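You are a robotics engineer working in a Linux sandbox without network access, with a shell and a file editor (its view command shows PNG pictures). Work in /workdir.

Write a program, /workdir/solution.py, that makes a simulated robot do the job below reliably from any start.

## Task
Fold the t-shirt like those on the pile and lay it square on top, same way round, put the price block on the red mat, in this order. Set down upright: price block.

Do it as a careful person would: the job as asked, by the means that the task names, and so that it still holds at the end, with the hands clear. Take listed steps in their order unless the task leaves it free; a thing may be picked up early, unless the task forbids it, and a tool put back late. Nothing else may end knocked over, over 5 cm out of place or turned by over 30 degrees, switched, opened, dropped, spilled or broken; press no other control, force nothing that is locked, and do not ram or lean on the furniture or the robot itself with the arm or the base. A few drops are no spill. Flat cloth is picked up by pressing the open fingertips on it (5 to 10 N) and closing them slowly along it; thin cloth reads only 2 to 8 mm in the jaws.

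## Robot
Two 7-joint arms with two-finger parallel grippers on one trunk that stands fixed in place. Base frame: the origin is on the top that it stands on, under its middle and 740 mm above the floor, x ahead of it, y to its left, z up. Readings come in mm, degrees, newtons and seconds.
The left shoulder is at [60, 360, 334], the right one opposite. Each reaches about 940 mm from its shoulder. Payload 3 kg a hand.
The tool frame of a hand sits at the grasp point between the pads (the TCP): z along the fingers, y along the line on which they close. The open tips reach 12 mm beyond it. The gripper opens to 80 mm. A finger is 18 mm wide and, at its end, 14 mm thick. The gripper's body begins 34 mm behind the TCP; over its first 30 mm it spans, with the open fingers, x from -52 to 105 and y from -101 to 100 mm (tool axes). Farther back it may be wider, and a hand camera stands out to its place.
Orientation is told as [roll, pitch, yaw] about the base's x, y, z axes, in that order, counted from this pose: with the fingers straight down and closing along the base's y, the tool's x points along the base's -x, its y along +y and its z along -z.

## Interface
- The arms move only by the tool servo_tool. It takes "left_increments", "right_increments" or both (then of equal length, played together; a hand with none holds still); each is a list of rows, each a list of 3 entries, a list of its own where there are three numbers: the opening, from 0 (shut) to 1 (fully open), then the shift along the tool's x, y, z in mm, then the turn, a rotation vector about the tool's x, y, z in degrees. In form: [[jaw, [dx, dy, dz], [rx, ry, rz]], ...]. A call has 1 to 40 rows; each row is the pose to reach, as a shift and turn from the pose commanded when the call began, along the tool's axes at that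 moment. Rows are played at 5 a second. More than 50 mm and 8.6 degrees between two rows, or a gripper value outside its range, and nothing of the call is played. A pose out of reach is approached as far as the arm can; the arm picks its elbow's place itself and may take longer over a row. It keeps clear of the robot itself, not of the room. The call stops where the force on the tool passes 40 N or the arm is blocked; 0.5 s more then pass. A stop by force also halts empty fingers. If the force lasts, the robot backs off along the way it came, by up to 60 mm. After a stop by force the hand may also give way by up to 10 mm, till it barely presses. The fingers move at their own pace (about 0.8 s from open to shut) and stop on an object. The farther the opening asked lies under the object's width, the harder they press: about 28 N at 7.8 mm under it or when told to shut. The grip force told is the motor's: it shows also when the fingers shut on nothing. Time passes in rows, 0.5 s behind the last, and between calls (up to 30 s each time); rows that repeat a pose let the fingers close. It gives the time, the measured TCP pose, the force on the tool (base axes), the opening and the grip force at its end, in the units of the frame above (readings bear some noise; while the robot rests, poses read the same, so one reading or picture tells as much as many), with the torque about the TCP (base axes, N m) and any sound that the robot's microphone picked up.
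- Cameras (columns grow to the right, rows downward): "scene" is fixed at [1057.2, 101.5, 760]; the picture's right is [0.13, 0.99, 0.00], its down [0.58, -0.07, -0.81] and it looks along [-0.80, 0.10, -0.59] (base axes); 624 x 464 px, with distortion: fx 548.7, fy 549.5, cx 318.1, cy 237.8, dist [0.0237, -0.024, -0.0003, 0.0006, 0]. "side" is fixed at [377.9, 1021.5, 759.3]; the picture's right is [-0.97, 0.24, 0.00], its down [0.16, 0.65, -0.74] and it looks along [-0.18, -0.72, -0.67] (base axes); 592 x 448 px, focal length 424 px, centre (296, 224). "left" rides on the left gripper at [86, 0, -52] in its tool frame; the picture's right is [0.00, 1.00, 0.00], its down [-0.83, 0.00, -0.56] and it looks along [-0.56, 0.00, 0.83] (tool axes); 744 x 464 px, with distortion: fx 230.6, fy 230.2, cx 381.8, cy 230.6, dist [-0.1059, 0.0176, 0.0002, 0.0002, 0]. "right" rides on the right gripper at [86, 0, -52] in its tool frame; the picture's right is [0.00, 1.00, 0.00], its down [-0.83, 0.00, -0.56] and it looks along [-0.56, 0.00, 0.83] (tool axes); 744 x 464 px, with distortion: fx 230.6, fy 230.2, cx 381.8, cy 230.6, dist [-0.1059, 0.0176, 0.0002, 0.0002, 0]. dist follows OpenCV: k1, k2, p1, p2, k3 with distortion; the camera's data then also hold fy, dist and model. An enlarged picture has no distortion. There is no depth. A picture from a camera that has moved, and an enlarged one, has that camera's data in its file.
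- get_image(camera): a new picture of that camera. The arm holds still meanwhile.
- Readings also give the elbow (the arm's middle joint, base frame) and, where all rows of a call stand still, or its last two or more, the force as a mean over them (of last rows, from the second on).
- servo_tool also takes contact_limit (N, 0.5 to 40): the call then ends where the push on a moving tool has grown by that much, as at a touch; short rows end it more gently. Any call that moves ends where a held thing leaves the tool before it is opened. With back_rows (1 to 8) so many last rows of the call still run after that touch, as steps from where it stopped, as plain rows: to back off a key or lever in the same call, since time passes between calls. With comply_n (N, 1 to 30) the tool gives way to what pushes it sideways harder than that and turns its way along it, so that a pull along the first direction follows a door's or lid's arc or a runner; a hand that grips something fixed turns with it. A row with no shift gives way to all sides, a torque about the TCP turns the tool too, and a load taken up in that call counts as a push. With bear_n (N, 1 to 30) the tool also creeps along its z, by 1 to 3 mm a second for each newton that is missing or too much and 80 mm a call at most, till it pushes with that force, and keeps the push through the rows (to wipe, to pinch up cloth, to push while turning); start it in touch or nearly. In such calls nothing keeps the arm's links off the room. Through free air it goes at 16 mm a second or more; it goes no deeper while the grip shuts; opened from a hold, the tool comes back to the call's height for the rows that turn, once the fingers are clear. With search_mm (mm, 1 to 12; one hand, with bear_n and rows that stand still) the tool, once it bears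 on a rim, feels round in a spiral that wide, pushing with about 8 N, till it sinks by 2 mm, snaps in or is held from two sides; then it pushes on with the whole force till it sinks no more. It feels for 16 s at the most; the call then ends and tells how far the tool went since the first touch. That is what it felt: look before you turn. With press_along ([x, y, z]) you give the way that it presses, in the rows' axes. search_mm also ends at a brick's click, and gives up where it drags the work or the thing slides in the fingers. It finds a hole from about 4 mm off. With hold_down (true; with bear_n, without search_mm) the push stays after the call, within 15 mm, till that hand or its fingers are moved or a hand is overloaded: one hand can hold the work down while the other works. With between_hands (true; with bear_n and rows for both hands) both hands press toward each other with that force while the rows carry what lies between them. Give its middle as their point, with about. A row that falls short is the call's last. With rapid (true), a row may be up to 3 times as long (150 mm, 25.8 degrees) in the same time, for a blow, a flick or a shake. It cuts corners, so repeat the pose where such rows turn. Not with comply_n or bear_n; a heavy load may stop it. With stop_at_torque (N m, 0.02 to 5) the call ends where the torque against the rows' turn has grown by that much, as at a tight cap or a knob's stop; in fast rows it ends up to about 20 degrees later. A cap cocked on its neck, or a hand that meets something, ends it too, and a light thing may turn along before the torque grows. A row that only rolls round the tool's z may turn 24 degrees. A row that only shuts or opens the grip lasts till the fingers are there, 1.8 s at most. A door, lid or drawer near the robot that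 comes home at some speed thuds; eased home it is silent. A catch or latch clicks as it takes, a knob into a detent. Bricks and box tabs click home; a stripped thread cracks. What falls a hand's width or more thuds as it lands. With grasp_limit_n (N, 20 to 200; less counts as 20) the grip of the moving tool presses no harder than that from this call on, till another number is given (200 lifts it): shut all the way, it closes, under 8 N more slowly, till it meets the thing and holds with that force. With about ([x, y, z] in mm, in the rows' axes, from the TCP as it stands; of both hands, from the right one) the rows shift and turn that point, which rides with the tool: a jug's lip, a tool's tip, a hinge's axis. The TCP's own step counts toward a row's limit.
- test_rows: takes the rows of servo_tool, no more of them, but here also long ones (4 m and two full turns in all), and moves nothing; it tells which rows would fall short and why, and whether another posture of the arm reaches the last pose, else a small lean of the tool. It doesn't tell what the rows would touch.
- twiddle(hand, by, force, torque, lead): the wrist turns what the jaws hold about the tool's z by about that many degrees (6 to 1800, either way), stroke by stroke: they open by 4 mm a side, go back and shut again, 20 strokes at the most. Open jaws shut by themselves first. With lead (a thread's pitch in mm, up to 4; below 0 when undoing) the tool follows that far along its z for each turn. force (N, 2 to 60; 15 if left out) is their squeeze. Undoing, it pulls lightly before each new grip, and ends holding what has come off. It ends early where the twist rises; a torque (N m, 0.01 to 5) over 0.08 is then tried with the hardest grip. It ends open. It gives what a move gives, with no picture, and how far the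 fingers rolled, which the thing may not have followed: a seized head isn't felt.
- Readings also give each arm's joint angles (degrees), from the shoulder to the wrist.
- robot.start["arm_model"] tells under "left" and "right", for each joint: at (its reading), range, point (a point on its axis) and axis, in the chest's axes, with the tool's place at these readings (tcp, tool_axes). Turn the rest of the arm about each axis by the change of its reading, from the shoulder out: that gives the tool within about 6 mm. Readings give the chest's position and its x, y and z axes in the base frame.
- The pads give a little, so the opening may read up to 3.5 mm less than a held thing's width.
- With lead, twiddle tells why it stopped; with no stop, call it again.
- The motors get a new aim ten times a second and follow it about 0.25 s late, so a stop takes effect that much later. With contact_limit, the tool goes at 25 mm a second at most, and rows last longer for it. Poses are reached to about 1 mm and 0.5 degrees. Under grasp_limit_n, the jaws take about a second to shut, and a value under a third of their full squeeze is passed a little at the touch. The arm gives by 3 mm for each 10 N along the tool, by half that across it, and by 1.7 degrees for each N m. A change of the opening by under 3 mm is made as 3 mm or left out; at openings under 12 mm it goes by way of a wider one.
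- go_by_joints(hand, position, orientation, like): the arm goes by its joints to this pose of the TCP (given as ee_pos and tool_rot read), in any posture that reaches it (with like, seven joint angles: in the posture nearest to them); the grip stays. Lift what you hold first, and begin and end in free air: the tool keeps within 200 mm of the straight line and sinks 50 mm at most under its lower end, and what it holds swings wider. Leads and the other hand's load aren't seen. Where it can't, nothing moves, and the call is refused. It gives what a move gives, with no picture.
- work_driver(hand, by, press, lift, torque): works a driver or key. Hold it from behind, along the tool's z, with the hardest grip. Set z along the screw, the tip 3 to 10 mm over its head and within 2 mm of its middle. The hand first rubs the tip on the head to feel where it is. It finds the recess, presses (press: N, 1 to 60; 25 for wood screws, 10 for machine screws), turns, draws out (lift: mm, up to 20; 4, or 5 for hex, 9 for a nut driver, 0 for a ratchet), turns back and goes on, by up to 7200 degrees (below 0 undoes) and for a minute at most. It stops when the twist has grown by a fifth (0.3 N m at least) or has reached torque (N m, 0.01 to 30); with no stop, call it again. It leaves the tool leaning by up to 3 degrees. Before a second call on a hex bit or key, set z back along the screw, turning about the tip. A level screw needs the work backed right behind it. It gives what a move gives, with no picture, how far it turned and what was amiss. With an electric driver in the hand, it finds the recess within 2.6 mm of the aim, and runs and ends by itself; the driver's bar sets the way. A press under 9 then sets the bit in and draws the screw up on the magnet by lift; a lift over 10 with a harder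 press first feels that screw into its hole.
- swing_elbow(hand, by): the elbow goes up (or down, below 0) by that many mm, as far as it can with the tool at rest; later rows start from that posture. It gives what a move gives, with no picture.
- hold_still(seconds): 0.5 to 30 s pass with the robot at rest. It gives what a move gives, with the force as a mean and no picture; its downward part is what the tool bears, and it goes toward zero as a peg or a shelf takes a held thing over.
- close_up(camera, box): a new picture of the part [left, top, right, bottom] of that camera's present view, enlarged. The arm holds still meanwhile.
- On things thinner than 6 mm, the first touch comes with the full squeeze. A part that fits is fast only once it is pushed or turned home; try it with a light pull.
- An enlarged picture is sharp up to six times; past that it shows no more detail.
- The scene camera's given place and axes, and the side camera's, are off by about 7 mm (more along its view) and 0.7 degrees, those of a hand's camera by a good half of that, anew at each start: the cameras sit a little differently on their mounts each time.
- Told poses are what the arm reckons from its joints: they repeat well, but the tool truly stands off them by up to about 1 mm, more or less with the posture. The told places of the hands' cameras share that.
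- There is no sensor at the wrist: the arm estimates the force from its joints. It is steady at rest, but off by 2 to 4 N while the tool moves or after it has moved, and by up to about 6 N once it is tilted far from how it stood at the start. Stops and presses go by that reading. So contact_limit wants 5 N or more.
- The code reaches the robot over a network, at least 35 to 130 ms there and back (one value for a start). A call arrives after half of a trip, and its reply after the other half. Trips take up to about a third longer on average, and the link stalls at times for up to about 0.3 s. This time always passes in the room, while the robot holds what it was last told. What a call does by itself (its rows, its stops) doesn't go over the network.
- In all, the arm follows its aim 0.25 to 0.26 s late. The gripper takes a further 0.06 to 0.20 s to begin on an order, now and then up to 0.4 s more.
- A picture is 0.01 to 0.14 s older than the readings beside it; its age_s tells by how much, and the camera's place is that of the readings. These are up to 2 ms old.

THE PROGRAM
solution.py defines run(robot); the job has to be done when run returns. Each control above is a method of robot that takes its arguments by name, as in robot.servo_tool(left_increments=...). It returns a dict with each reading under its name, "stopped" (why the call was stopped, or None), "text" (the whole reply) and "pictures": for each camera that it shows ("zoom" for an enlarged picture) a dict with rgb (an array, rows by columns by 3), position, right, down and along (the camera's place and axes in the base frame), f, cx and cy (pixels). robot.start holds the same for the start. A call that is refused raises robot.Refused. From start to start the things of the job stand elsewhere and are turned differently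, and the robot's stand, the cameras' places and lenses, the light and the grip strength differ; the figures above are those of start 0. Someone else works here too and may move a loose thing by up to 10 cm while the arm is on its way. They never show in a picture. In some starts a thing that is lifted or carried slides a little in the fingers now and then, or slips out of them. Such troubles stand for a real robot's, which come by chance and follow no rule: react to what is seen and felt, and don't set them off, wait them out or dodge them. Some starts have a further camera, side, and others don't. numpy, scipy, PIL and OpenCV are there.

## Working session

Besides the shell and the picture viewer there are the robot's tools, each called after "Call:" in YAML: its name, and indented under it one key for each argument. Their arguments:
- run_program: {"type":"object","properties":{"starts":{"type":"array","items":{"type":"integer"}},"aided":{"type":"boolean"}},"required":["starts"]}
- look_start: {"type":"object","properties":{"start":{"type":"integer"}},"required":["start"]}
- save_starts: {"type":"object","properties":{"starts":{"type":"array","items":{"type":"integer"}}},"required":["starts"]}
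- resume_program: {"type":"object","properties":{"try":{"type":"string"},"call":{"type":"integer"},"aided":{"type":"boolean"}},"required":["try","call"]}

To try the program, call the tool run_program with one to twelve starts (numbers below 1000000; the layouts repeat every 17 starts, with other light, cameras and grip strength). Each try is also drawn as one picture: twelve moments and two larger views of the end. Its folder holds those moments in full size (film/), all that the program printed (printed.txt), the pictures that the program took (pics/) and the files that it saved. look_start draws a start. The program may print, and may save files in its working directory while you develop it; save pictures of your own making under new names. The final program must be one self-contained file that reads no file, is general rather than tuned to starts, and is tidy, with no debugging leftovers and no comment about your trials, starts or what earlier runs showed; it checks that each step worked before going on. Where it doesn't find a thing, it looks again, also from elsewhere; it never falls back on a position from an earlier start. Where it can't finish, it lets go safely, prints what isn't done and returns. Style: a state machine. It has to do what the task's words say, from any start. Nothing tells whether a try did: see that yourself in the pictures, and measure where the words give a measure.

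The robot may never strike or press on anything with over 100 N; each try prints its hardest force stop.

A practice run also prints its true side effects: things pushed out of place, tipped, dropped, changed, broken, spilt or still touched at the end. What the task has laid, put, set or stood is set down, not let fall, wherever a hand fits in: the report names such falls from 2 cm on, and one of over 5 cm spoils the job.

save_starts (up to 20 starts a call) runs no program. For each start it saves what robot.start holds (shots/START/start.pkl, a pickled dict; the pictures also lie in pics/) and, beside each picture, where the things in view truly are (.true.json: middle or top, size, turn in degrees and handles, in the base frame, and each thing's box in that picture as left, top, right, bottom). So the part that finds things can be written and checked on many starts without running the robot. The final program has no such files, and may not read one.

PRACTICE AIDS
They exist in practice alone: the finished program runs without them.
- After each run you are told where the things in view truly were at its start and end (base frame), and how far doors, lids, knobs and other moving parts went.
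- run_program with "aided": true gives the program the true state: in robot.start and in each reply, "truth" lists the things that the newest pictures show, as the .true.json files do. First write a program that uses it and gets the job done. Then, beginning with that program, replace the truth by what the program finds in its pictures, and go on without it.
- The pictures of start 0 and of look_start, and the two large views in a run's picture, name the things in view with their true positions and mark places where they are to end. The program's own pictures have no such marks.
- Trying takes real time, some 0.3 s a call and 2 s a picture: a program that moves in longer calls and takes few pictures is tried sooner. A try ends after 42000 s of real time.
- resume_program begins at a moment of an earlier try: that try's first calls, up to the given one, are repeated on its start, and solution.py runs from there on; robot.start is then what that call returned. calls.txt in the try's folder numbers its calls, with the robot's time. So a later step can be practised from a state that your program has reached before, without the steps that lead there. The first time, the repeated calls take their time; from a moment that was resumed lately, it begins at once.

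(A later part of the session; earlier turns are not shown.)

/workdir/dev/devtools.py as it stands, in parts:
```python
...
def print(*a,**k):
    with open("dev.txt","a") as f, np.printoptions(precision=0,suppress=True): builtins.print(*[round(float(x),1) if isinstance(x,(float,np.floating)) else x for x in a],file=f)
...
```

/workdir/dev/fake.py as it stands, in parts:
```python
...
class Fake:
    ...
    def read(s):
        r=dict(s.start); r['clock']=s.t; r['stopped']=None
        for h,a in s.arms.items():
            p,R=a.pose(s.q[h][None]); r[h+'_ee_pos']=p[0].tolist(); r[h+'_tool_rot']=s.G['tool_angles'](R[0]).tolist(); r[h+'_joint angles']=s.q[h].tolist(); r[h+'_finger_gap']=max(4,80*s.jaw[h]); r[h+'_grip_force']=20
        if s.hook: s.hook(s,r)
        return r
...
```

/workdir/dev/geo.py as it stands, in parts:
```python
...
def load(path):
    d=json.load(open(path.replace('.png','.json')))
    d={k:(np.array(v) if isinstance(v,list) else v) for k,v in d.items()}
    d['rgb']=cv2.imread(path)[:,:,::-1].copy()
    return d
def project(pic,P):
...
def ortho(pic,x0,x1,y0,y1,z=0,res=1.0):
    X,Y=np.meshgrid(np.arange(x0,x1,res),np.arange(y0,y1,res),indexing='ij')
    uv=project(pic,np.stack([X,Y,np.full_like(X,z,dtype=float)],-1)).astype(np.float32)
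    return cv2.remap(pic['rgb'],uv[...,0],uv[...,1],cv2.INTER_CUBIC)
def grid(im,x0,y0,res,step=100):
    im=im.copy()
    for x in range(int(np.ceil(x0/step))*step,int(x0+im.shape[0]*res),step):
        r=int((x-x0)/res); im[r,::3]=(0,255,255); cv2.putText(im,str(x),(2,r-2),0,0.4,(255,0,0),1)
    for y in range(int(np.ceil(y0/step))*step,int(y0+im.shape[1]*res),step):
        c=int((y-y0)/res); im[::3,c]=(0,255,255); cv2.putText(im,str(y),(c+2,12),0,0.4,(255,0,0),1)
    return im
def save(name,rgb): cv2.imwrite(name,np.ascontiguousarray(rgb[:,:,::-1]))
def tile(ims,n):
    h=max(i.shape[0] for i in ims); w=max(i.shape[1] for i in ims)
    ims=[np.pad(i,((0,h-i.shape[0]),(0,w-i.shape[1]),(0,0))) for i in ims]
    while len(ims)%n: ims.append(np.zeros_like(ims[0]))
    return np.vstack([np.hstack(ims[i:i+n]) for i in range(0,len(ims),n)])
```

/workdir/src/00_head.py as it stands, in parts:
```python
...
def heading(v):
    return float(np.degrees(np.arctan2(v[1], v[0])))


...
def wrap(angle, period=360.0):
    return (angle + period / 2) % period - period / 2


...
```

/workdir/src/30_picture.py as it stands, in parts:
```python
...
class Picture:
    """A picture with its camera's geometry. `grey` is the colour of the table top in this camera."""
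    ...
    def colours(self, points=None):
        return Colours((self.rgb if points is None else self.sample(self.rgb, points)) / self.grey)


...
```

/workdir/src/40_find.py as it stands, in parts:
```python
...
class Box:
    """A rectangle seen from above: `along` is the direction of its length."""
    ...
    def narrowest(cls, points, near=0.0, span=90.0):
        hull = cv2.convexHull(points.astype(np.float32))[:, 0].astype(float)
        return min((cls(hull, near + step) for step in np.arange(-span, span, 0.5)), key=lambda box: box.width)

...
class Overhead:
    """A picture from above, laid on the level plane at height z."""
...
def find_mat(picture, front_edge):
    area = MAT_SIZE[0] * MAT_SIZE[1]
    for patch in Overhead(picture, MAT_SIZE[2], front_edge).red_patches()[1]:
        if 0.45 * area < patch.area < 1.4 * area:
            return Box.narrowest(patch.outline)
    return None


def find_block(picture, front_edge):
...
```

```bash
cd /workdir && cat dev/devtools.py dev/e13.py dev/e15.py dev/e18.py
```

```text
import time, pickle, builtins, sys
def print(*a,**k):
    with open("dev.txt","a") as f, np.printoptions(precision=0,suppress=True): builtins.print(*[round(float(x),1) if isinstance(x,(float,np.floating)) else x for x in a],file=f)
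class Logged:
    def __init__(self, robot):
        self._r = robot; self.start = robot.start; self.Refused = robot.Refused; self.n=0; self.t=robot.start["clock"]
    def __getattr__(self, name):
        def call(**kw):
            t=time.time()
            r = getattr(self._r, name)(**kw)
            self.n+=1
            with open("log.pkl", "ab") as f: pickle.dump((name, kw, {k: v for k, v in r.items() if k != "pictures"}), f)
            if "clock" in r and name not in ("get_image","close_up"):
                hs=[h for h in HANDS if h+"_increments" in kw or kw.get("hand")==h]
                print("  #%d %s t=%.0f (+%.1f, real %.0f)"%(self.n,name[:5],r["clock"],r["clock"]-self.t,time.time()-t), *["%s %s %s F%s gap %s/%s"%(h[0].upper(),np.round(r[h+"_ee_pos"]).astype(int).tolist(),np.round(r[h+"_tool_rot"]).astype(int).tolist(),np.round(r[h+"_contact_force"]).astype(int).tolist(),r[h+"_finger_gap"],r[h+"_grip_force"]) for h in hs], "STOP "+r["stopped"][:110] if r["stopped"] else "")
            self.t=r.get("clock",self.t)
            return r
        return call
def tshirt(b):
    ts=[t for t in b.reading.get("truth",[]) if t["name"]=="yellow t-shirt"]
    if ts: b.known=ts[0]; print("  truth",*[np.array(ts[0][k]).astype(int).tolist() for k in ("own_corners","neck","top_z")],ts[0]["lies_open"])
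    return getattr(b,"known",None)
def explain(b,name,p):
    room=b.room; out=[]; name=sys._getframe(2).f_code.co_name
    for hand,q in p.postures.items():
        arm=room.arms[hand]; centres,radii=arm.spheres(q),arm.radii
        moving,wrist,foot=arm.link>=2,arm.link>=5,arm.link<=1
        c,r=centres[:,moving],radii[moving]; fixed=np.vstack([room.TRUNK,room.things])
        own=np.linalg.norm(centres[:,wrist,None]-centres[:,None,foot],axis=3)
        d=dict(trunk=(np.linalg.norm(c[:,:,None]-fixed[:,:3],axis=3)-r[:,None]-fixed[:,3]),back=(c[:,:,0]-r)-room.back_wall,side=(c[:,:,1]-r)-room.side_walls[0],
          table=3*(np.hypot(np.maximum(c[:,:-1,0]-room.front_edge,0),np.maximum(c[:,:-1,2],0))-r[:-1]),joint=3*np.minimum(q-arm.low,arm.high-q),own=own-radii[wrist,None]-radii[foot],jerk=36-2*np.abs(np.diff(q,axis=0,prepend=q[:1]))+35)
        tcp=arm.pose(q)[0]
        for k,v in d.items():
            if v.min()<15:
                i=np.unravel_index(v.argmin(),v.shape); out.append("%s.%s%s=%d@%s"%(hand[0],k,i[1]+1 if k in("joint","jerk") else "",v.min(),tcp[i[0]].astype(int).tolist()))
    if len(p.postures)==2:
        v=room.between(p.postures)
        if v.min()<25: out.append("between=%d@%s"%(v.min(),room.arms["left"].pose(p.postures["left"])[0][v.argmin()].astype(int).tolist()))
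    if name!="look_down" or p.clearance<15: print("PLAN",name,round(p.clearance),{h[0]:int(o) for h,o in p.option.items()},*out)
class Dev(Job):
    def watch(self):
        for c in ("scene","side"):
            if c in self.body.robot.start["pictures"]: self.body.call("get_image",camera=c)
        tshirt(self.body)
    def look_down(self,*a,**k):
        p=super().look_down(*a,**k); return p
    def choose_lobe(self,lobes):
        t=tshirt(self.body); c=np.array(t["own_corners"][3][:2])
        print("lobes",*[(l[0].astype(int).tolist(),round(heading(l[1])),"d=%d"%np.linalg.norm(l[0]-c)) for l in lobes])
        return min(lobes,key=lambda l:np.linalg.norm(l[0]-c))[:2]
    def true_tip(self,tips,own):
        t=tshirt(self.body); c=np.array(t["own_corners"][2]); best=min(tips,key=lambda p:np.linalg.norm(p-c))
        print("tips",[p.astype(int).tolist() for p in tips],"own choice", "RIGHT" if own is best else "WRONG","err",best-c); return best
    def choose_tip(self,tips,axis): return self.true_tip(tips,super().choose_tip(tips,axis))
    def match_tip(self,tips,e): print("expected",e); return self.true_tip(tips,super().match_tip(tips,e))
    def see_shirt(self,*a):
        s=super().see_shirt(*a); tshirt(self.body); return s
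def run(robot):
    job=Dev(Logged(robot)); state=job.survey; job.watch()
    try:
        while state:
            print("STATE",state.__name__,"call",job.body.robot.n); state=state()
    except Setback as e: print("SETBACK",e); job.watch()
def watch(b):
    for c in ("scene","side"):
        try: b.call("get_image",camera=c)
        except Exception: pass
    tshirt(b)
def run(robot):
    job=Job(Logged(robot)); b=job.body; edge=job.edge=b.room.front_edge=482.
    yaw=5.5; along=direction(yaw); across=leftward(along); fold=np.array([511.,30.]); goal=np.array([edge+2,200.])
    options={}; costs={}
    for hand,side in SIDE.items():
        g=fold-27*along+76*side*across; e=goal+[0,76*side]
        options[hand]=[]; costs[hand]=[]
        for swing,last,swing2 in itertools.product((0,8,16),(30,45,60),(0,15,30)):
            def way(xy,z,tilt,yaw,sw,**more):
                axes=jaws_along_x(side,tilt,-side*sw,yaw); return Way(at(xy,z)-FINGERTIP*axes[:,2],axes,**more)
            options[hand].append([way(g+43*along,34,62,yaw,swing,jaw=1.0),way(g,8,62,yaw,swing,step=15),way(g-5*along,50,45,yaw,swing,step=20),
              way(g-50*along,150,20,yaw,swing,step=25),way(g-110*along,255,5,yaw,swing,step=25),
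              way(e-[215,0],240,15,0,swing2,step=30),way(e-[205,0],200,15,0,swing2,step=15),way(e-[165,0],168,20,0,swing2,step=15),
              way(e-[98,0],118,30,0,swing2,step=20),way(e-[40,0],60,last,0,swing2,step=20),way(e,14,last,0,swing2,step=15),Way(jaw=0.7,rows=3),way(e+[45,0],30,last,0,swing2,step=15),way(e+[50,0],140,30,0,swing2)])
            costs[hand].append(0.5*swing+0.3*(60-last)+0.3*swing2)
    p=b.plan(options,costs); b.begin(p); b.move(p.part(0,2)); job.shut(HANDS); watch(b)
    b.move(p.part(2,6)); watch(b)
    b.move(p.part(6,9)); watch(b)
    b.move(p.part(9)); job.look_down(np.array([400.,200])); watch(b)
def slabs(b,cam="left"):
    t=b.call("get_image",camera=cam)["truth"]
    print("  T",*["%s y%s t%s %s|"%(np.round(x["centre"]).astype(int).tolist(),x.get("yaw"),x.get("tilt"),x["foot_top_z"]) for x in t if x["name"].startswith("folded")])
    return t
def things(b):
    for c in ("scene","side"):
        if c in b.robot.start["pictures"]: slabs(b,c)
def top_of(t,base=42):
    x=min((x for x in t if x["name"].startswith("folded")),key=lambda x:abs(x["centre"][2]-base-10.5))
    return Slab(x["centre"][:2],x["yaw"]-90,base)
def run(robot):
    job=Job(Logged(robot)); b=job.body
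    job.look_down(np.array([260.,600])); t=slabs(b); home=top_of(t)
    edge=b.room.front_edge=[x for x in t if x["name"]=="red mat"][0]["top"][0]+85
    options,costs=[],[]
    for offset,swing,tilt,side in itertools.product((0,25,50,70),(0,12,24),(0,-10,10),(-1,1)):
        if side>0 and swing>12: continue
        axes=jaws_along_x(side,tilt,-swing,home.angle)
        contact=-FOLDED_LENGTH/2*home.along+offset*leftward(home.along); go=unit(-contact); go=go/(go@home.along)
        def way(d,z,**more): return Way(at(home.centre+contact-14*home.along+d*go,z)-FINGERTIP*axes[:,2],axes,**more)
        options.append([way(-14,110,jaw=0),way(-14,51,step=20),way(40,51,step=8),way(30,51),way(30,120)]); costs.append(0.2*offset+0.2*swing+0.2*abs(tilt))
    p=b.plan({"left":options},{"left":costs}); b.begin(p); b.move({"left":[Way(jaw=0,rows=3)]}); b.move(p.ways)
    job.look_down(np.array([260.,600])); s=top_of(slabs(b))
    out=Slab(home.centre+36*home.along,home.angle,42)
    desk=Slab([edge+40-FOLDED_LENGTH/2,260],0,0)
    def ferry(side,a,z,t,d,slope):
        mid=Slab([edge-160,420],(a.angle+z.angle)/4,42); up=lambda s:42-s.base
        return [a.held(side,t,d,up(a)+55,10,step=12),mid.held(side,t,d,65,8,step=25),z.held(side,t,d,up(z)+55,10,step=25)]+z.release(side,slope,t,d)
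    p=b.plan({"left":[s.hook(side,45,28,21)+ferry(side,s,desk,21,32,30) for side in (1,-1)]})
    b.begin(p); b.move(p.part(0,5)); job.shut(["left"]); b.move(p.part(5,6))
    b.move(p.part(6,10)); b.move(p.part(10)); job.look_down(desk.centre); s=top_of(slabs(b),0)
    p=b.plan({"left":[s.hook(side,18,24,21)+ferry(side,s,out,21,28,40) for side in (1,-1)]})
    b.begin(p); b.move(p.part(0,5)); job.shut(["left"]); b.move(p.part(5,10)); b.move(p.part(10)); job.look_down(np.array([260.,600])); slabs(b)
    options=[]
    for yaw,pitch in itertools.product((0,180),(0,10,20)):
        axes=tool(home.angle+yaw,pitch*np.cos(np.radians(yaw)))
        def way(d,z,**more): return Way(at(home.centre+(FOLDED_LENGTH/2+9+d)*home.along,z)-FINGERTIP*axes[:,2],axes,**more)
        options.append([way(65,120,jaw=1.0),way(65,49),way(0,49,step=8),way(25,49),way(35,130)])
    p=b.plan({"left":options},{"left":[0,3,6]*2}); b.begin(p); b.move(p.ways); job.look_down(np.array([260.,600])); slabs(b)
```

```bash
cd /workdir && cat dev/sunfit.py dev/fakeA.py dev/piles.py | head -120; cat mk.sh; ls; ls runs | tail -30; ls shots | head -40
```

```text
import glob,pickle,sys,os
from geo import *
from lib import readlog
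G={}; exec(''.join(open(f).read() for f in sorted(glob.glob('/workdir/src/[0-4]*.py'))),G); g=type('g',(),G)
for d in sorted(glob.glob('/workdir/runs/02[134]_*'))+sorted(glob.glob('/workdir/runs/017_*')):
    f=open(d+'/log.pkl','rb'); L=[]
    try:
        while 1: L.append(pickle.load(f))
    except EOFError: pass
    T=[l[2].get('truth') for l in L if l[0]=='get_image']
    fs=[f for f in sorted(glob.glob(d+'/pics/*.png')) if not os.path.basename(f).startswith('000')]
    assert len(T)==len(fs),(d,len(T),len(fs)); last=None
    for t,f in zip(T,fs):
        p=load(f)
        if p['along'][2]>-0.98 or not t: continue
        s=[x for x in t if x['name'].startswith('fold') and x['tilt']==0 and x['foot_top_z'][1]-x['foot_top_z'][0]<22]
        if not s: continue
        s=s[0]; c=np.array(s['centre'][:2]); z=s['centre'][2]+10
        if np.linalg.norm(c-p['position'][:2])>220 or last==tuple(c): continue
        last=tuple(c); a=s['yaw']-90; R=np.array([g.direction(a),g.leftward(g.direction(a))])
        v=g.Overhead(g.Picture(p),z,500); sun=min(v.red_patches()[0],key=lambda q:np.linalg.norm(q.centre-c))
        m=v.colours.blue&(np.linalg.norm(v.grid.xy-c,axis=2)<170); b=(v.grid.xy[m]-c)@R.T; S=(sun.centre-c)@R.T
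        box=min(map(v.packet,[q for q in v.garments() if q.covers(c)]))
        print(d[-11:],f[-12:-9],'z%d'%z,'cam',((p['position'][:2]-c)@R.T).round(),'sun',S.round(1),'area',sun.area,'blue',(b.mean(0)-S).round(1),np.percentile(b,[1,99],axis=0).T.round().tolist(),'box %.1f'%(box.angle-a),((box.centre-c)@R.T).round(),round(box.length),round(box.width))
"""fakeA.py N EDGE: runs the states with made-up sightings, to check the kinematics"""
from fake import *
from piles import layout
G={}; exec(open('/workdir/solution.py').read(),G); G['print']=print; g=type('g',(),G)
n=int(sys.argv[1]); edge=float(sys.argv[2]); L=layout(n or 17); os.chdir('/tmp')
f=Fake(G,n); f.room.front_edge=edge; job=g.Job(f); job.edge=job.body.room.front_edge=edge
def rect(c,a,l,w):
    v=g.direction(a); u=g.leftward(v); return np.array([np.array(c)+i*l/2*v+j*w/2*u for i,j in ((1,1),(1,-1),(-1,-1),(-1,1))])
def patch(*polys):
    grid=g.Grid((0,600),(-650,400)); m=np.zeros(grid.xy.shape[:2],np.uint8)
    for p in polys: g.cv2.fillPoly(m,[((p-grid.origin)/2)[:,::-1].astype(np.int32)],1)
    return g.Patch(grid,m>0)
pile=g.Box(rect(L['pile']['centre'][:2],L['pile']['yaw']-90,229,189),L['pile']['yaw']-90); job.pile=pile
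G['find_pile']=lambda *a:pile
t=L['yellow t-shirt']; c=np.array(t['centre'][:2]); s3=np.array(t['own_corners'][3][:2]); o=g.unit(s3-c)
G['find_lobes']=lambda *a:[(s3+32*o,o)]
G['find_hanging_tips']=lambda p,h:[h+[-30,-30,-430],h+[40,-60,-420]] if not hasattr(job,'spun') else [h+[20,45,-430],h+[-40,20,-420]]
sp=job.spin
def spin(*a): job.spun=1; sp(*a)
job.spin=spin
hem=edge-338-35
shapes={'lift_sleeve':patch(rect(c,0,200,220)),'lay_flat':patch(rect((280,-20),-8,200,295)),'fold_sides':patch(rect((hem+210,0),0,420,312),rect((hem+310,0),0,120,410)),'fold_in_half':patch(rect((hem+210,0),0,420,186)),'stack':patch(rect((edge+22-109,0),0,218,186))}
job.shirt_place=np.array([280.,0]); job.feel_front_edge(edge,250.)
state=job.lift_sleeve
while state:
    G['find_shirt']=lambda *a,k=state.__name__:shapes[k]
    state=state()
print('time',f.t)
import json,glob
def layout(n):
    out={}
    for f in glob.glob(f'/workdir/shots/{n}/pics/*.true.json'):
        for t in json.load(open(f))['things']:
            if t['name'].startswith('folded'):
                if t['centre'][2]>45: out['pile']=t
            else: out[t['name']]=t
    return out
if __name__=='__main__':
    for n in list(range(17))+[17,34]:
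        L=layout(n); p=L.get('pile'); print(n,p and (p['centre'][:2],p['yaw']),L['red mat']['top'][:2],L['price block']['centre'][:2],L['price block']['yaw'])
#!/bin/sh
# usage: mk.sh dev/file.py  -> builds solution.py from the library and an experiment
cd /workdir; cat src/[0-8]*.py dev/devtools.py "$@" > solution.py; python3 -m py_compile solution.py; rm -rf __pycache__
dev
mk.sh
pics
runs
shots
solution.py
src
start0
016_start1
016_start10
016_start13
016_start3
016_start5
016_start6
016_start8
017_start0
017_start1
017_start10
017_start13
017_start3
017_start4
017_start5
017_start8
018_start8
019_start8
020_start8
021_start2
021_start8
022_start1
022_start16
023_start1
023_start13
023_start2
023_start5
024_start13
024_start16
024_start2
024_start5
0
1
10
1000
11
12
13
14
15
16
17
18
2
26
3
34
4
43
5
5003
6
7
8
9
999999
```

```bash
cd /workdir/dev && cat fake.py geo.py lib.py crop.py; python3 piles.py; python3 sunfit.py | cut -c1-220 | head -24
```

```text
"""Kinematic stand-in for the robot, to catch crashes and clearance trouble offline."""
import pickle, json, sys, os, numpy as np
class Refused(Exception): pass
class Fake:
    Refused=Refused
    def __init__(s,G,n,truth=None):
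        s.G=G; s.start=pickle.load(open(f'/workdir/shots/{n}/start.pkl','rb'))
        s.start['truth']=json.load(open(f'/workdir/shots/{n}/pics/000_scene.true.json'))['things']
        s.arms={h:G['Arm'](s.start['arm_model'][h],np.array(s.start['chest position']),s.start['chest axes']) for h in G['HANDS']}
        s.room=G['Room'](s.arms); s.q={h:np.array(s.start[h+'_joint angles']) for h in s.arms}; s.jaw={h:1.0 for h in s.arms}; s.t=0; s.hook=truth
    def read(s):
        r=dict(s.start); r['clock']=s.t; r['stopped']=None
        for h,a in s.arms.items():
            p,R=a.pose(s.q[h][None]); r[h+'_ee_pos']=p[0].tolist(); r[h+'_tool_rot']=s.G['tool_angles'](R[0]).tolist(); r[h+'_joint angles']=s.q[h].tolist(); r[h+'_finger_gap']=max(4,80*s.jaw[h]); r[h+'_grip_force']=20
        if s.hook: s.hook(s,r)
        return r
    def check(s,qs):
        n=max(len(v) for v in qs.values()); full={h:qs.get(h,np.tile(s.q[h],(n,1))) for h in s.arms}
        c={h:s.room.clearance(h,qs[h]).min() for h in qs}; c['between']=s.room.between(full).min()
        if min(c.values())<10: print('     !! clearance',{k:round(v) for k,v in c.items()})
        for h in qs: s.q[h]=qs[h][-1]
    def servo_tool(s,**kw):
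        Rot=s.G['Rotation']; qs={}
        for h,a in s.arms.items():
            rows=kw.get(h+'_increments')
            if not rows: continue
            p,R=a.pose(s.q[h][None]); P=np.array([p[0]+R[0]@r[1] for r in rows]); A=np.array([R[0]@Rot.from_rotvec(r[2],degrees=True).as_matrix() for r in rows])
            q,m=a.follow(s.q[h][None],P[None],A[None]); qs[h]=q[0]; s.jaw[h]=rows[-1][0]; n=len(rows)
            if m[0]>4: print('     !! miss',h,m[0])
        s.check(qs); s.t+=0.2*n+0.5; return s.read()
    def go_by_joints(s,hand,position,orientation,like):
        s.check({hand:np.linspace(s.q[hand],like,20)}); s.t+=3; return s.read()
    def get_image(s,camera): r=s.read(); r["pictures"]=s.start["pictures"]; return r
    def close_up(s,camera,box): r=s.read(); r['pictures']={'zoom':s.start['pictures'][camera]}; return r
    def hold_still(s,seconds): s.t+=seconds; return s.read()
if __name__=='__main__':
    G={}; exec(open('/workdir/solution.py').read(),G); os.chdir('/tmp')
    def hook(s,r):
        held=[h for h in s.arms if s.jaw[h]==0 and r[h+'_ee_pos'][2]>300]
        if held:
            p=np.array(r[held[0]+'_ee_pos']); sd=G['SIDE'][held[0]]
            t=dict(r['truth'][0]); t['own_corners']=[(p+[0,-70*sd,-d]).tolist() for d in (290,430,420,0)]; r['truth']=[t]
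    f=Fake(G,int(sys.argv[1]),hook)
    if len(sys.argv)>2: f.start["truth"][0].update(eval(sys.argv[2]))
    G["run"](f)
import cv2, numpy as np, json, pickle
def load(path):
    d=json.load(open(path.replace('.png','.json')))
    d={k:(np.array(v) if isinstance(v,list) else v) for k,v in d.items()}
    d['rgb']=cv2.imread(path)[:,:,::-1].copy()
    return d
def project(pic,P):
    d=np.asarray(P,float)-pic['position']
    z=d@pic['along']; ok=z>1; z=np.where(ok,z,1)
    x=d@pic['right']/z; y=d@pic['down']/z
    r2=x*x+y*y
    if 'dist' in pic and pic['dist'] is not None:
        k1,k2,p1,p2,k3=pic['dist']
        ok&=r2<(8 if pic['f']<300 else 1.0)
        s=1+k1*r2+k2*r2**2+k3*r2**3
        x,y=x*s+2*p1*x*y+p2*(r2+2*x*x), y*s+p1*(r2+2*y*y)+2*p2*x*y
    u=pic['f']*x+pic['cx']; v=pic.get('fy',pic['f'])*y+pic['cy']
    return np.stack([np.where(ok,u,-1e4),np.where(ok,v,-1e4)],-1)
def ortho(pic,x0,x1,y0,y1,z=0,res=1.0):
    X,Y=np.meshgrid(np.arange(x0,x1,res),np.arange(y0,y1,res),indexing='ij')
    uv=project(pic,np.stack([X,Y,np.full_like(X,z,dtype=float)],-1)).astype(np.float32)
    return cv2.remap(pic['rgb'],uv[...,0],uv[...,1],cv2.INTER_CUBIC)
def grid(im,x0,y0,res,step=100):
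    im=im.copy()
    for x in range(int(np.ceil(x0/step))*step,int(x0+im.shape[0]*res),step):
        r=int((x-x0)/res); im[r,::3]=(0,255,255); cv2.putText(im,str(x),(2,r-2),0,0.4,(255,0,0),1)
    for y in range(int(np.ceil(y0/step))*step,int(y0+im.shape[1]*res),step):
        c=int((y-y0)/res); im[::3,c]=(0,255,255); cv2.putText(im,str(y),(c+2,12),0,0.4,(255,0,0),1)
    return im
def save(name,rgb): cv2.imwrite(name,np.ascontiguousarray(rgb[:,:,::-1]))
def tile(ims,n):
    h=max(i.shape[0] for i in ims); w=max(i.shape[1] for i in ims)
    ims=[np.pad(i,((0,h-i.shape[0]),(0,w-i.shape[1]),(0,0))) for i in ims]
    while len(ims)%n: ims.append(np.zeros_like(ims[0]))
    return np.vstack([np.hstack(ims[i:i+n]) for i in range(0,len(ims),n)])
import glob,pickle,json,sys,os
exec("".join(open(f).read() for f in sorted(glob.glob('/workdir/src/[0-8]*.py'))))
def arms_of(n=8):
    s=pickle.load(open(f'/workdir/shots/{n}/start.pkl','rb'))
    return {h:Arm(s['arm_model'][h],np.array(s['chest position']),s['chest axes']) for h in HANDS}
def why(room,hand,q):
    self=room; arm=room.arms[hand]; q=np.atleast_2d(q)
    centres, radii = arm.spheres(q), arm.radii
    moving, wrist = arm.link >= 2, arm.link >= 5
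    c, r = centres[:, moving], radii[moving]
    fixed = np.vstack([self.TRUNK, self.things])
    foot = arm.link <= 1
    own = np.linalg.norm(centres[:, wrist, None] - centres[:, None, foot], axis=3)
    return {k:int(v.min()) for k,v in dict(trunk=(np.linalg.norm(c[:, :, None] - fixed[:, :3], axis=3) - r[:, None] - fixed[:, 3]),back=(c[:, :, 0] - r) - self.back_wall,
      side=(c[:, :, 1] - r) - self.side_walls[0],table=3 * (centres[:, :-1, 2] - radii[:-1])[:, moving[:-1]],joint=3 * np.minimum(q - arm.low, arm.high - q),own=own - radii[wrist, None] - radii[foot]).items()}
def readlog(run):
    out=[]
    with open(sorted(glob.glob('/workdir/runs/'+run+'/log.pkl')+glob.glob('/workdir/runs/'+run+'_*/log.pkl'))[0],'rb') as f:
        while True:
            try: out.append(pickle.load(f))
            except EOFError: return out
"""crop.py RUN idx... [c=(x,y,z)] [r=mm]: crops of the fixed cameras' pictures round a place"""
import sys,glob
from geo import *
ims=[]; n=4; c=(350,0,100); r=230; px=360
for a in sys.argv[1:]:
    if '=' in a: exec(a); continue
    if '_start' in a: d=sorted(glob.glob('/workdir/runs/'+a+'*'))[0]; continue
    for f in sorted(glob.glob(d+'/pics/%03d_*.png'%int(a))):
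        p=load(f); u=project(p,np.array(c,float)); s=r*p['f']/((np.array(c)-p['position'])@p['along'])
        k=px/(2*s); M=np.array([[k,0,px/2-k*u[0]],[0,k,px/2-k*u[1]]])
        im=cv2.warpAffine(p['rgb'],M,(px,px),flags=cv2.INTER_CUBIC)
        cv2.putText(im,d.split('/')[-1].replace('_start','/')+' '+f.split('/')[-1][:-4],(5,im.shape[0]-8),0,0.45,(255,0,255),1); ims.append(im)
save('/tmp/s.png',tile(ims,min(n,len(ims))))
0 None [347.0, 515.0] [302.0, 683.0] -17.0
1 ([192.0, 558.0], 96.0) [347.0, 565.0] [311.0, 762.0] -114.0
2 ([64.0, 597.0], 91.0) [347.0, 565.0] [277.0, 688.0] -33.0
3 ([167.0, 654.0], 109.0) [347.0, 565.0] [372.0, 685.0] 116.0
4 ([109.0, 561.0], 71.0) [347.0, 515.0] [309.0, 718.0] -155.0
5 ([177.0, 574.0], 108.0) [397.0, 565.0] [399.0, 756.0] -127.0
6 ([130.0, 586.0], 83.0) [347.0, 565.0] [398.0, 606.0] 98.0
7 ([136.0, 565.0], 68.0) [397.0, 515.0] [326.0, 578.0] 95.0
8 ([212.0, 546.0], 87.0) [397.0, 465.0] [396.0, 600.0] 73.0
9 ([219.0, 36.0], 71.0) [397.0, 115.0] [372.0, 234.0] -26.0
10 ([105.0, 610.0], 103.0) [397.0, 565.0] [381.0, 722.0] 26.0
11 ([168.0, 563.0], 90.0) [347.0, 565.0] [329.0, 719.0] -167.0
12 ([145.0, 580.0], 69.0) [397.0, 515.0] [372.0, 766.0] -173.0
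13 ([214.0, 557.0], 62.0) [397.0, 515.0] [425.0, 641.0] 118.0
14 ([149.0, 591.0], 75.0) [347.0, 565.0] [355.0, 674.0] -122.0
15 ([146.0, 572.0], 61.0) [347.0, 565.0] [384.0, 644.0] -89.0
16 ([178.0, 539.0], 78.0) [397.0, 465.0] [334.0, 724.0] 92.0
17 ([92.0, 570.0], 102.0) [347.0, 515.0] [302.0, 683.0] -17.0
34 ([92.0, 570.0], 102.0) [347.0, 515.0] [302.0, 684.0] -17.0
/021_start2 023 z62 cam [206.  -2.] sun [33.8 -2.2] area 2060.0 blue [46.7  0.3] [[55.0, 110.0], [-64.0, 59.0]] box 0.8 [6. 0.] 211 174
/021_start8 003 z62 cam [84. 59.] sun [38.5 -0.2] area 2048.0 blue [42.6  2.1] [[59.0, 112.0], [-62.0, 62.0]] box 1.6 [6. 3.] 205 177
/021_start8 023 z62 cam [60. 59.] sun [37.4  0.6] area 2048.0 blue [41.7  1.8] [[58.0, 111.0], [-62.0, 62.0]] box 1.7 [4. 3.] 207 177
/023_start1 003 z62 cam [71. 35.] sun [34.4 -3.2] area 2064.0 blue [42.5  1.4] [[55.0, 108.0], [-66.0, 58.0]] box 1.7 [ 2. -1.] 208 176
/023_start1 012 z62 cam [37. 51.] sun [33.7 -1.9] area 2080.0 blue [39.2  0.8] [[55.0, 105.0], [-64.0, 60.0]] box 0.2 [-12.   7.] 227 194
023_start13 003 z62 cam [20. 60.] sun [34.8 -1.4] area 2076.0 blue [40.2  0.3] [[55.0, 108.0], [-64.0, 60.0]] box 1.3 [2. 1.] 207 177
023_start13 012 z62 cam [-18.  70.] sun [34.6 -0.4] area 2072.0 blue [38.1  0.6] [[55.0, 106.0], [-62.0, 61.0]] box 2.3 [-15.   7.] 237 187
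/023_start2 003 z62 cam [196.  -2.] sun [33.7 -2.2] area 2072.0 blue [47. -0.] [[54.0, 111.0], [-63.0, 59.0]] box 1.0 [6. 0.] 211 174
/023_start2 012 z62 cam [158.   2.] sun [33.3 -2.5] area 2044.0 blue [44.6  1. ] [[54.0, 108.0], [-63.0, 60.0]] box 1.5 [-9.  0.] 229 176
/023_start5 003 z62 cam [87.  0.] sun [28.9  1.2] area 2128.0 blue [44.1  0.7] [[49.0, 104.0], [-62.0, 64.0]] box 1.5 [-2.  4.] 215 177
/023_start5 012 z62 cam [51. 14.] sun [28.2  1. ] area 2132.0 blue [43.5  0.9] [[49.0, 103.0], [-62.0, 63.0]] box -1.4 [-16.  10.] 236 196
024_start13 003 z62 cam [21. 60.] sun [34.6 -1.6] area 2064.0 blue [40.4  0.8] [[55.0, 108.0], [-64.0, 59.0]] box 1.2 [2. 1.] 207 177
024_start13 012 z62 cam [-19.  69.] sun [33.6 -1. ] area 2056.0 blue [38.4  0.1] [[54.0, 106.0], [-63.0, 60.0]] box 1.8 [-15.   6.] 236 186
024_start13 025 z20 cam [3. 0.] sun [33.6 -4.1] area 2064.0 blue [40.1  1.5] [[55.0, 107.0], [-65.0, 57.0]] box 1.0 [ 1. -4.] 204 172
024_start13 036 z62 cam [-17.  59.] sun [33.9 -0.9] area 2052.0 blue [38.5  0.5] [[55.0, 106.0], [-63.0, 61.0]] box 0.3 [-16.   1.] 233 178
024_start13 042 z62 cam [12. 59.] sun [34.1 -0.9] area 2044.0 blue [40.  0.] [[55.0, 107.0], [-63.0, 60.0]] box 1.5 [1. 2.] 209 176
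024_start16 003 z62 cam [67. 76.] sun [28.1  0.6] area 2196.0 blue [44.8  0.6] [[49.0, 104.0], [-64.0, 63.0]] box 0.3 [-3.  3.] 216 182
024_start16 012 z62 cam [36. 92.] sun [28.1 -0.9] area 2196.0 blue [43.8  0.5] [[50.0, 104.0], [-66.0, 61.0]] box -2.2 [-18.  11.] 233 202
024_start16 025 z20 cam [ 7. -6.] sun [29. -2.] area 2144.0 blue [42.7  0.3] [[50.0, 104.0], [-65.0, 61.0]] box 0.4 [-5.  0.] 211 177
024_start16 037 z62 cam [31. 77.] sun [27.6 -1.4] area 2188.0 blue [43.6 -0. ] [[49.0, 103.0], [-66.0, 61.0]] box 0.2 [-18.   3.] 236 184
024_start16 043 z62 cam [61. 77.] sun [28.1 -0.5] area 2200.0 blue [44.5  1.4] [[49.0, 104.0], [-64.0, 63.0]] box 0.5 [-5.  3.] 212 184
/024_start2 003 z62 cam [196.  -1.] sun [33.7 -2.2] area 2056.0 blue [47.  -0.2] [[54.0, 111.0], [-64.0, 60.0]] box 1.2 [6. 1.] 211 174
/024_start2 012 z62 cam [158.   1.] sun [33.5 -2.5] area 2060.0 blue [44.6  0.9] [[54.0, 108.0], [-64.0, 60.0]] box 2.1 [-7. -0.] 233 176
/024_start2 025 z20 cam [  7. -32.] sun [30.9 -6. ] area 2040.0 blue [42.2  0.6] [[52.0, 105.0], [-68.0, 55.0]] box 0.8 [-2. -4.] 207 174
```

```bash
cd /workdir/dev && cat > blockfit.py <<'E'
import glob,pickle,sys,os
from geo import *
G={}; exec(''.join(open(f).read() for f in sorted(glob.glob('/workdir/src/[0-4]*.py'))),G); g=type('g',(),G)
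ims=[]
for d in sorted(glob.glob('/workdir/runs/02[34]_*'))+sorted(glob.glob('/workdir/runs/017_*')):
    f=open(d+'/log.pkl','rb'); L=[]
    try:
        while 1: L.append(pickle.load(f))
    except EOFError: pass
    T=[l[2].get('truth') for l in L if l[0]=='get_image']
    fs=[f for f in sorted(glob.glob(d+'/pics/*.png')) if not os.path.basename(f).startswith('000')]
    for t,f in zip(T,fs):
        p=load(f)
        if p['along'][2]>-0.98 or not t or p['position'][1]<450: continue
        B=[x for x in t if x['name']=='price block']; M=[x for x in t if x['name']=='red mat']
        if not B or not M: continue
        B,M=B[0],M[0]; edge=M['top'][0]+85; P=g.Picture(p); b=g.find_block(P,edge); m=g.find_mat(P,edge)
        s=[x for x in t if x['name'].startswith('fold') and x['tilt']==0 and x['foot_top_z'][1]-x['foot_top_z'][0]<22][0]
        c=np.array(s['centre'][:2]); v=g.Overhead(P,62,500); w=v.grid.xy[v.colours.blue&(np.linalg.norm(v.grid.xy-c,axis=2)<170)]
        e=np.linalg.eigh(np.cov(w.T))[1][:,0]
        print(d[-11:],'block',b and ((b.centre-B['centre'][:2]).round(),round(g.wrap(b.angle-B['yaw'],180)),round(b.length),round(b.width)),'mat',m and ((m.centre-M['top'][:2]).round(),m.angle,round(m.length),round(m.width)),'pca %.1f'%g.wrap(g.heading(e)-s['yaw']+90,180),'box %.1f'%g.wrap(g.Box.narrowest(w).angle-s['yaw'],180))
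        x,y=B['centre'][:2]; ims.append(ortho(p,x-70,x+70,y-70,y+70,36,0.7)); break
save('/tmp/s.png',tile(ims,8))
E
python3 blockfit.py
```

```text
/023_start1 block (array([-246.,  226.]), 50, 53, 18) mat (array([ 0., -1.]), np.float64(-90.0), 96, 66) pca -1.8 box 1.5
023_start13 block (array([-7., -5.]), 8, 54, 34) mat (array([ 0., -1.]), np.float64(-90.0), 96, 66) pca -0.0 box 0.5
/023_start2 block (array([-210.,  302.]), -32, 44, 20) mat (array([-5., -2.]), np.float64(-90.0), 96, 64) pca 0.8 box -1.0
/023_start5 block (array([-9., -4.]), 1, 63, 27) mat (array([-7.,  0.]), np.float64(-90.0), 96, 68) pca -0.5 box -0.5
024_start13 block (array([-8., -5.]), 4, 54, 37) mat (array([-1., -1.]), np.float64(-90.0), 96, 68) pca 0.0 box 0.5
024_start16 block (array([-10.,  -0.]), -2, 56, 19) mat (array([-5., -0.]), np.float64(-90.0), 98, 68) pca -1.3 box 1.0
/024_start2 block (array([-210.,  302.]), -38, 43, 21) mat (array([-5., -2.]), np.float64(-90.0), 96, 64) pca 1.0 box -1.0
/024_start5 block (array([-9., -4.]), 1, 63, 27) mat (array([-7.,  0.]), np.float64(-90.0), 96, 68) pca -0.5 box -0.5
/017_start0 block (array([-215.,  317.]), -44, 76, 21) mat (array([ 3., -0.]), np.float64(-90.0), 98, 68) pca 1.1 box 1.0
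/017_start1 block (array([-223.,  242.]), 51, 64, 20) mat (array([ 0., -1.]), np.float64(-90.0), 96, 66) pca 1.0 box 1.5
017_start10 block (array([-1., -0.]), 0, 55, 29) mat (array([0., 3.]), np.float64(-90.0), 98, 66) pca 2.6 box 1.5
017_start13 block (array([-6., -5.]), 0, 55, 34) mat (array([ 0., -1.]), np.float64(-90.0), 96, 66) pca -1.9 box 1.5
/017_start3 block (array([ -6., -10.]), -2, 57, 34) mat (array([-3., -6.]), np.float64(-90.0), 98, 68) pca 4.1 box 1.0
/017_start4 block (array([-0., -7.]), -8, 55, 16) mat (array([-3.,  2.]), np.float64(-90.0), 98, 68) pca -0.6 box 1.0
/017_start5 block (array([-1., -8.]), -14, 60, 20) mat (array([-6.,  1.]), np.float64(-90.0), 96, 66) pca 0.6 box 0.0
/017_start8 block (array([-5.,  3.]), -6, 54, 22) mat (array([4., 2.]), np.float64(-90.0), 96, 66) pca -0.8 box 1.0
```

View /tmp/s.png

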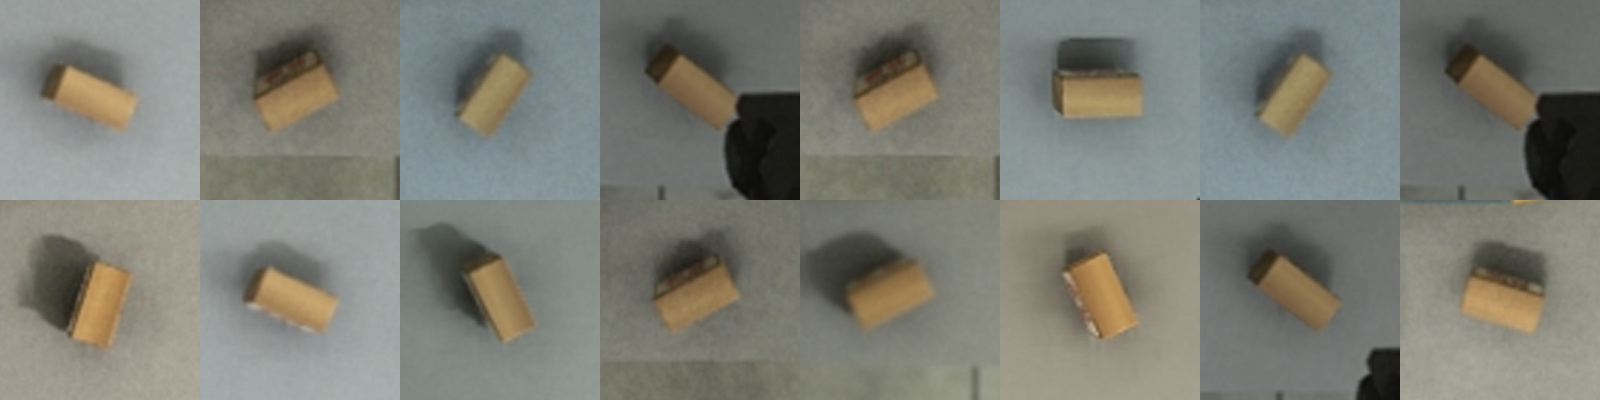

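```bash
cd /workdir/dev && cat > /tmp/v.py <<'E'
import sys; sys.path.insert(0,'/workdir/dev')
from geo import *
import glob,json
ims=[]
for n in (1,3,5,8,10,13):
    for cam in ('side','scene'):
        f=f'/workdir/shots/{n}/pics/000_{cam}.png'
        try: p=load(f)
        except Exception: continue
        B=[t for t in json.load(open(f.replace('.png','.true.json')))['things'] if t['name']=='price block']
        if not B: continue
        c=np.array(B[0]['centre']); u=project(p,c); k=5; M=np.array([[k,0,100-k*u[0]],[0,k,100-k*u[1]]]); ims.append(cv2.warpAffine(p['rgb'],M,(200,200),flags=cv2.INTER_CUBIC))
print(B)
p=load(sorted(glob.glob('/workdir/runs/023_start2/pics/003*.png'))[0]); o=grid(ortho(p,-120,520,200,1100,36,1.6),-120,200,1.6)
t=tile(ims,4); save('/tmp/s.png',tile([t,o],2))
E
python3 /tmp/v.py
```

```text
[{'name': 'price block', 'centre': [425.0, 641.0, 18.0], 'size': [56.0, 28.0, 36.0], 'yaw': 118.0, 'tilt': 0, 'foot_top_z': [0.0, 36.0], 'box': [494, 287, 522, 315]}]
```

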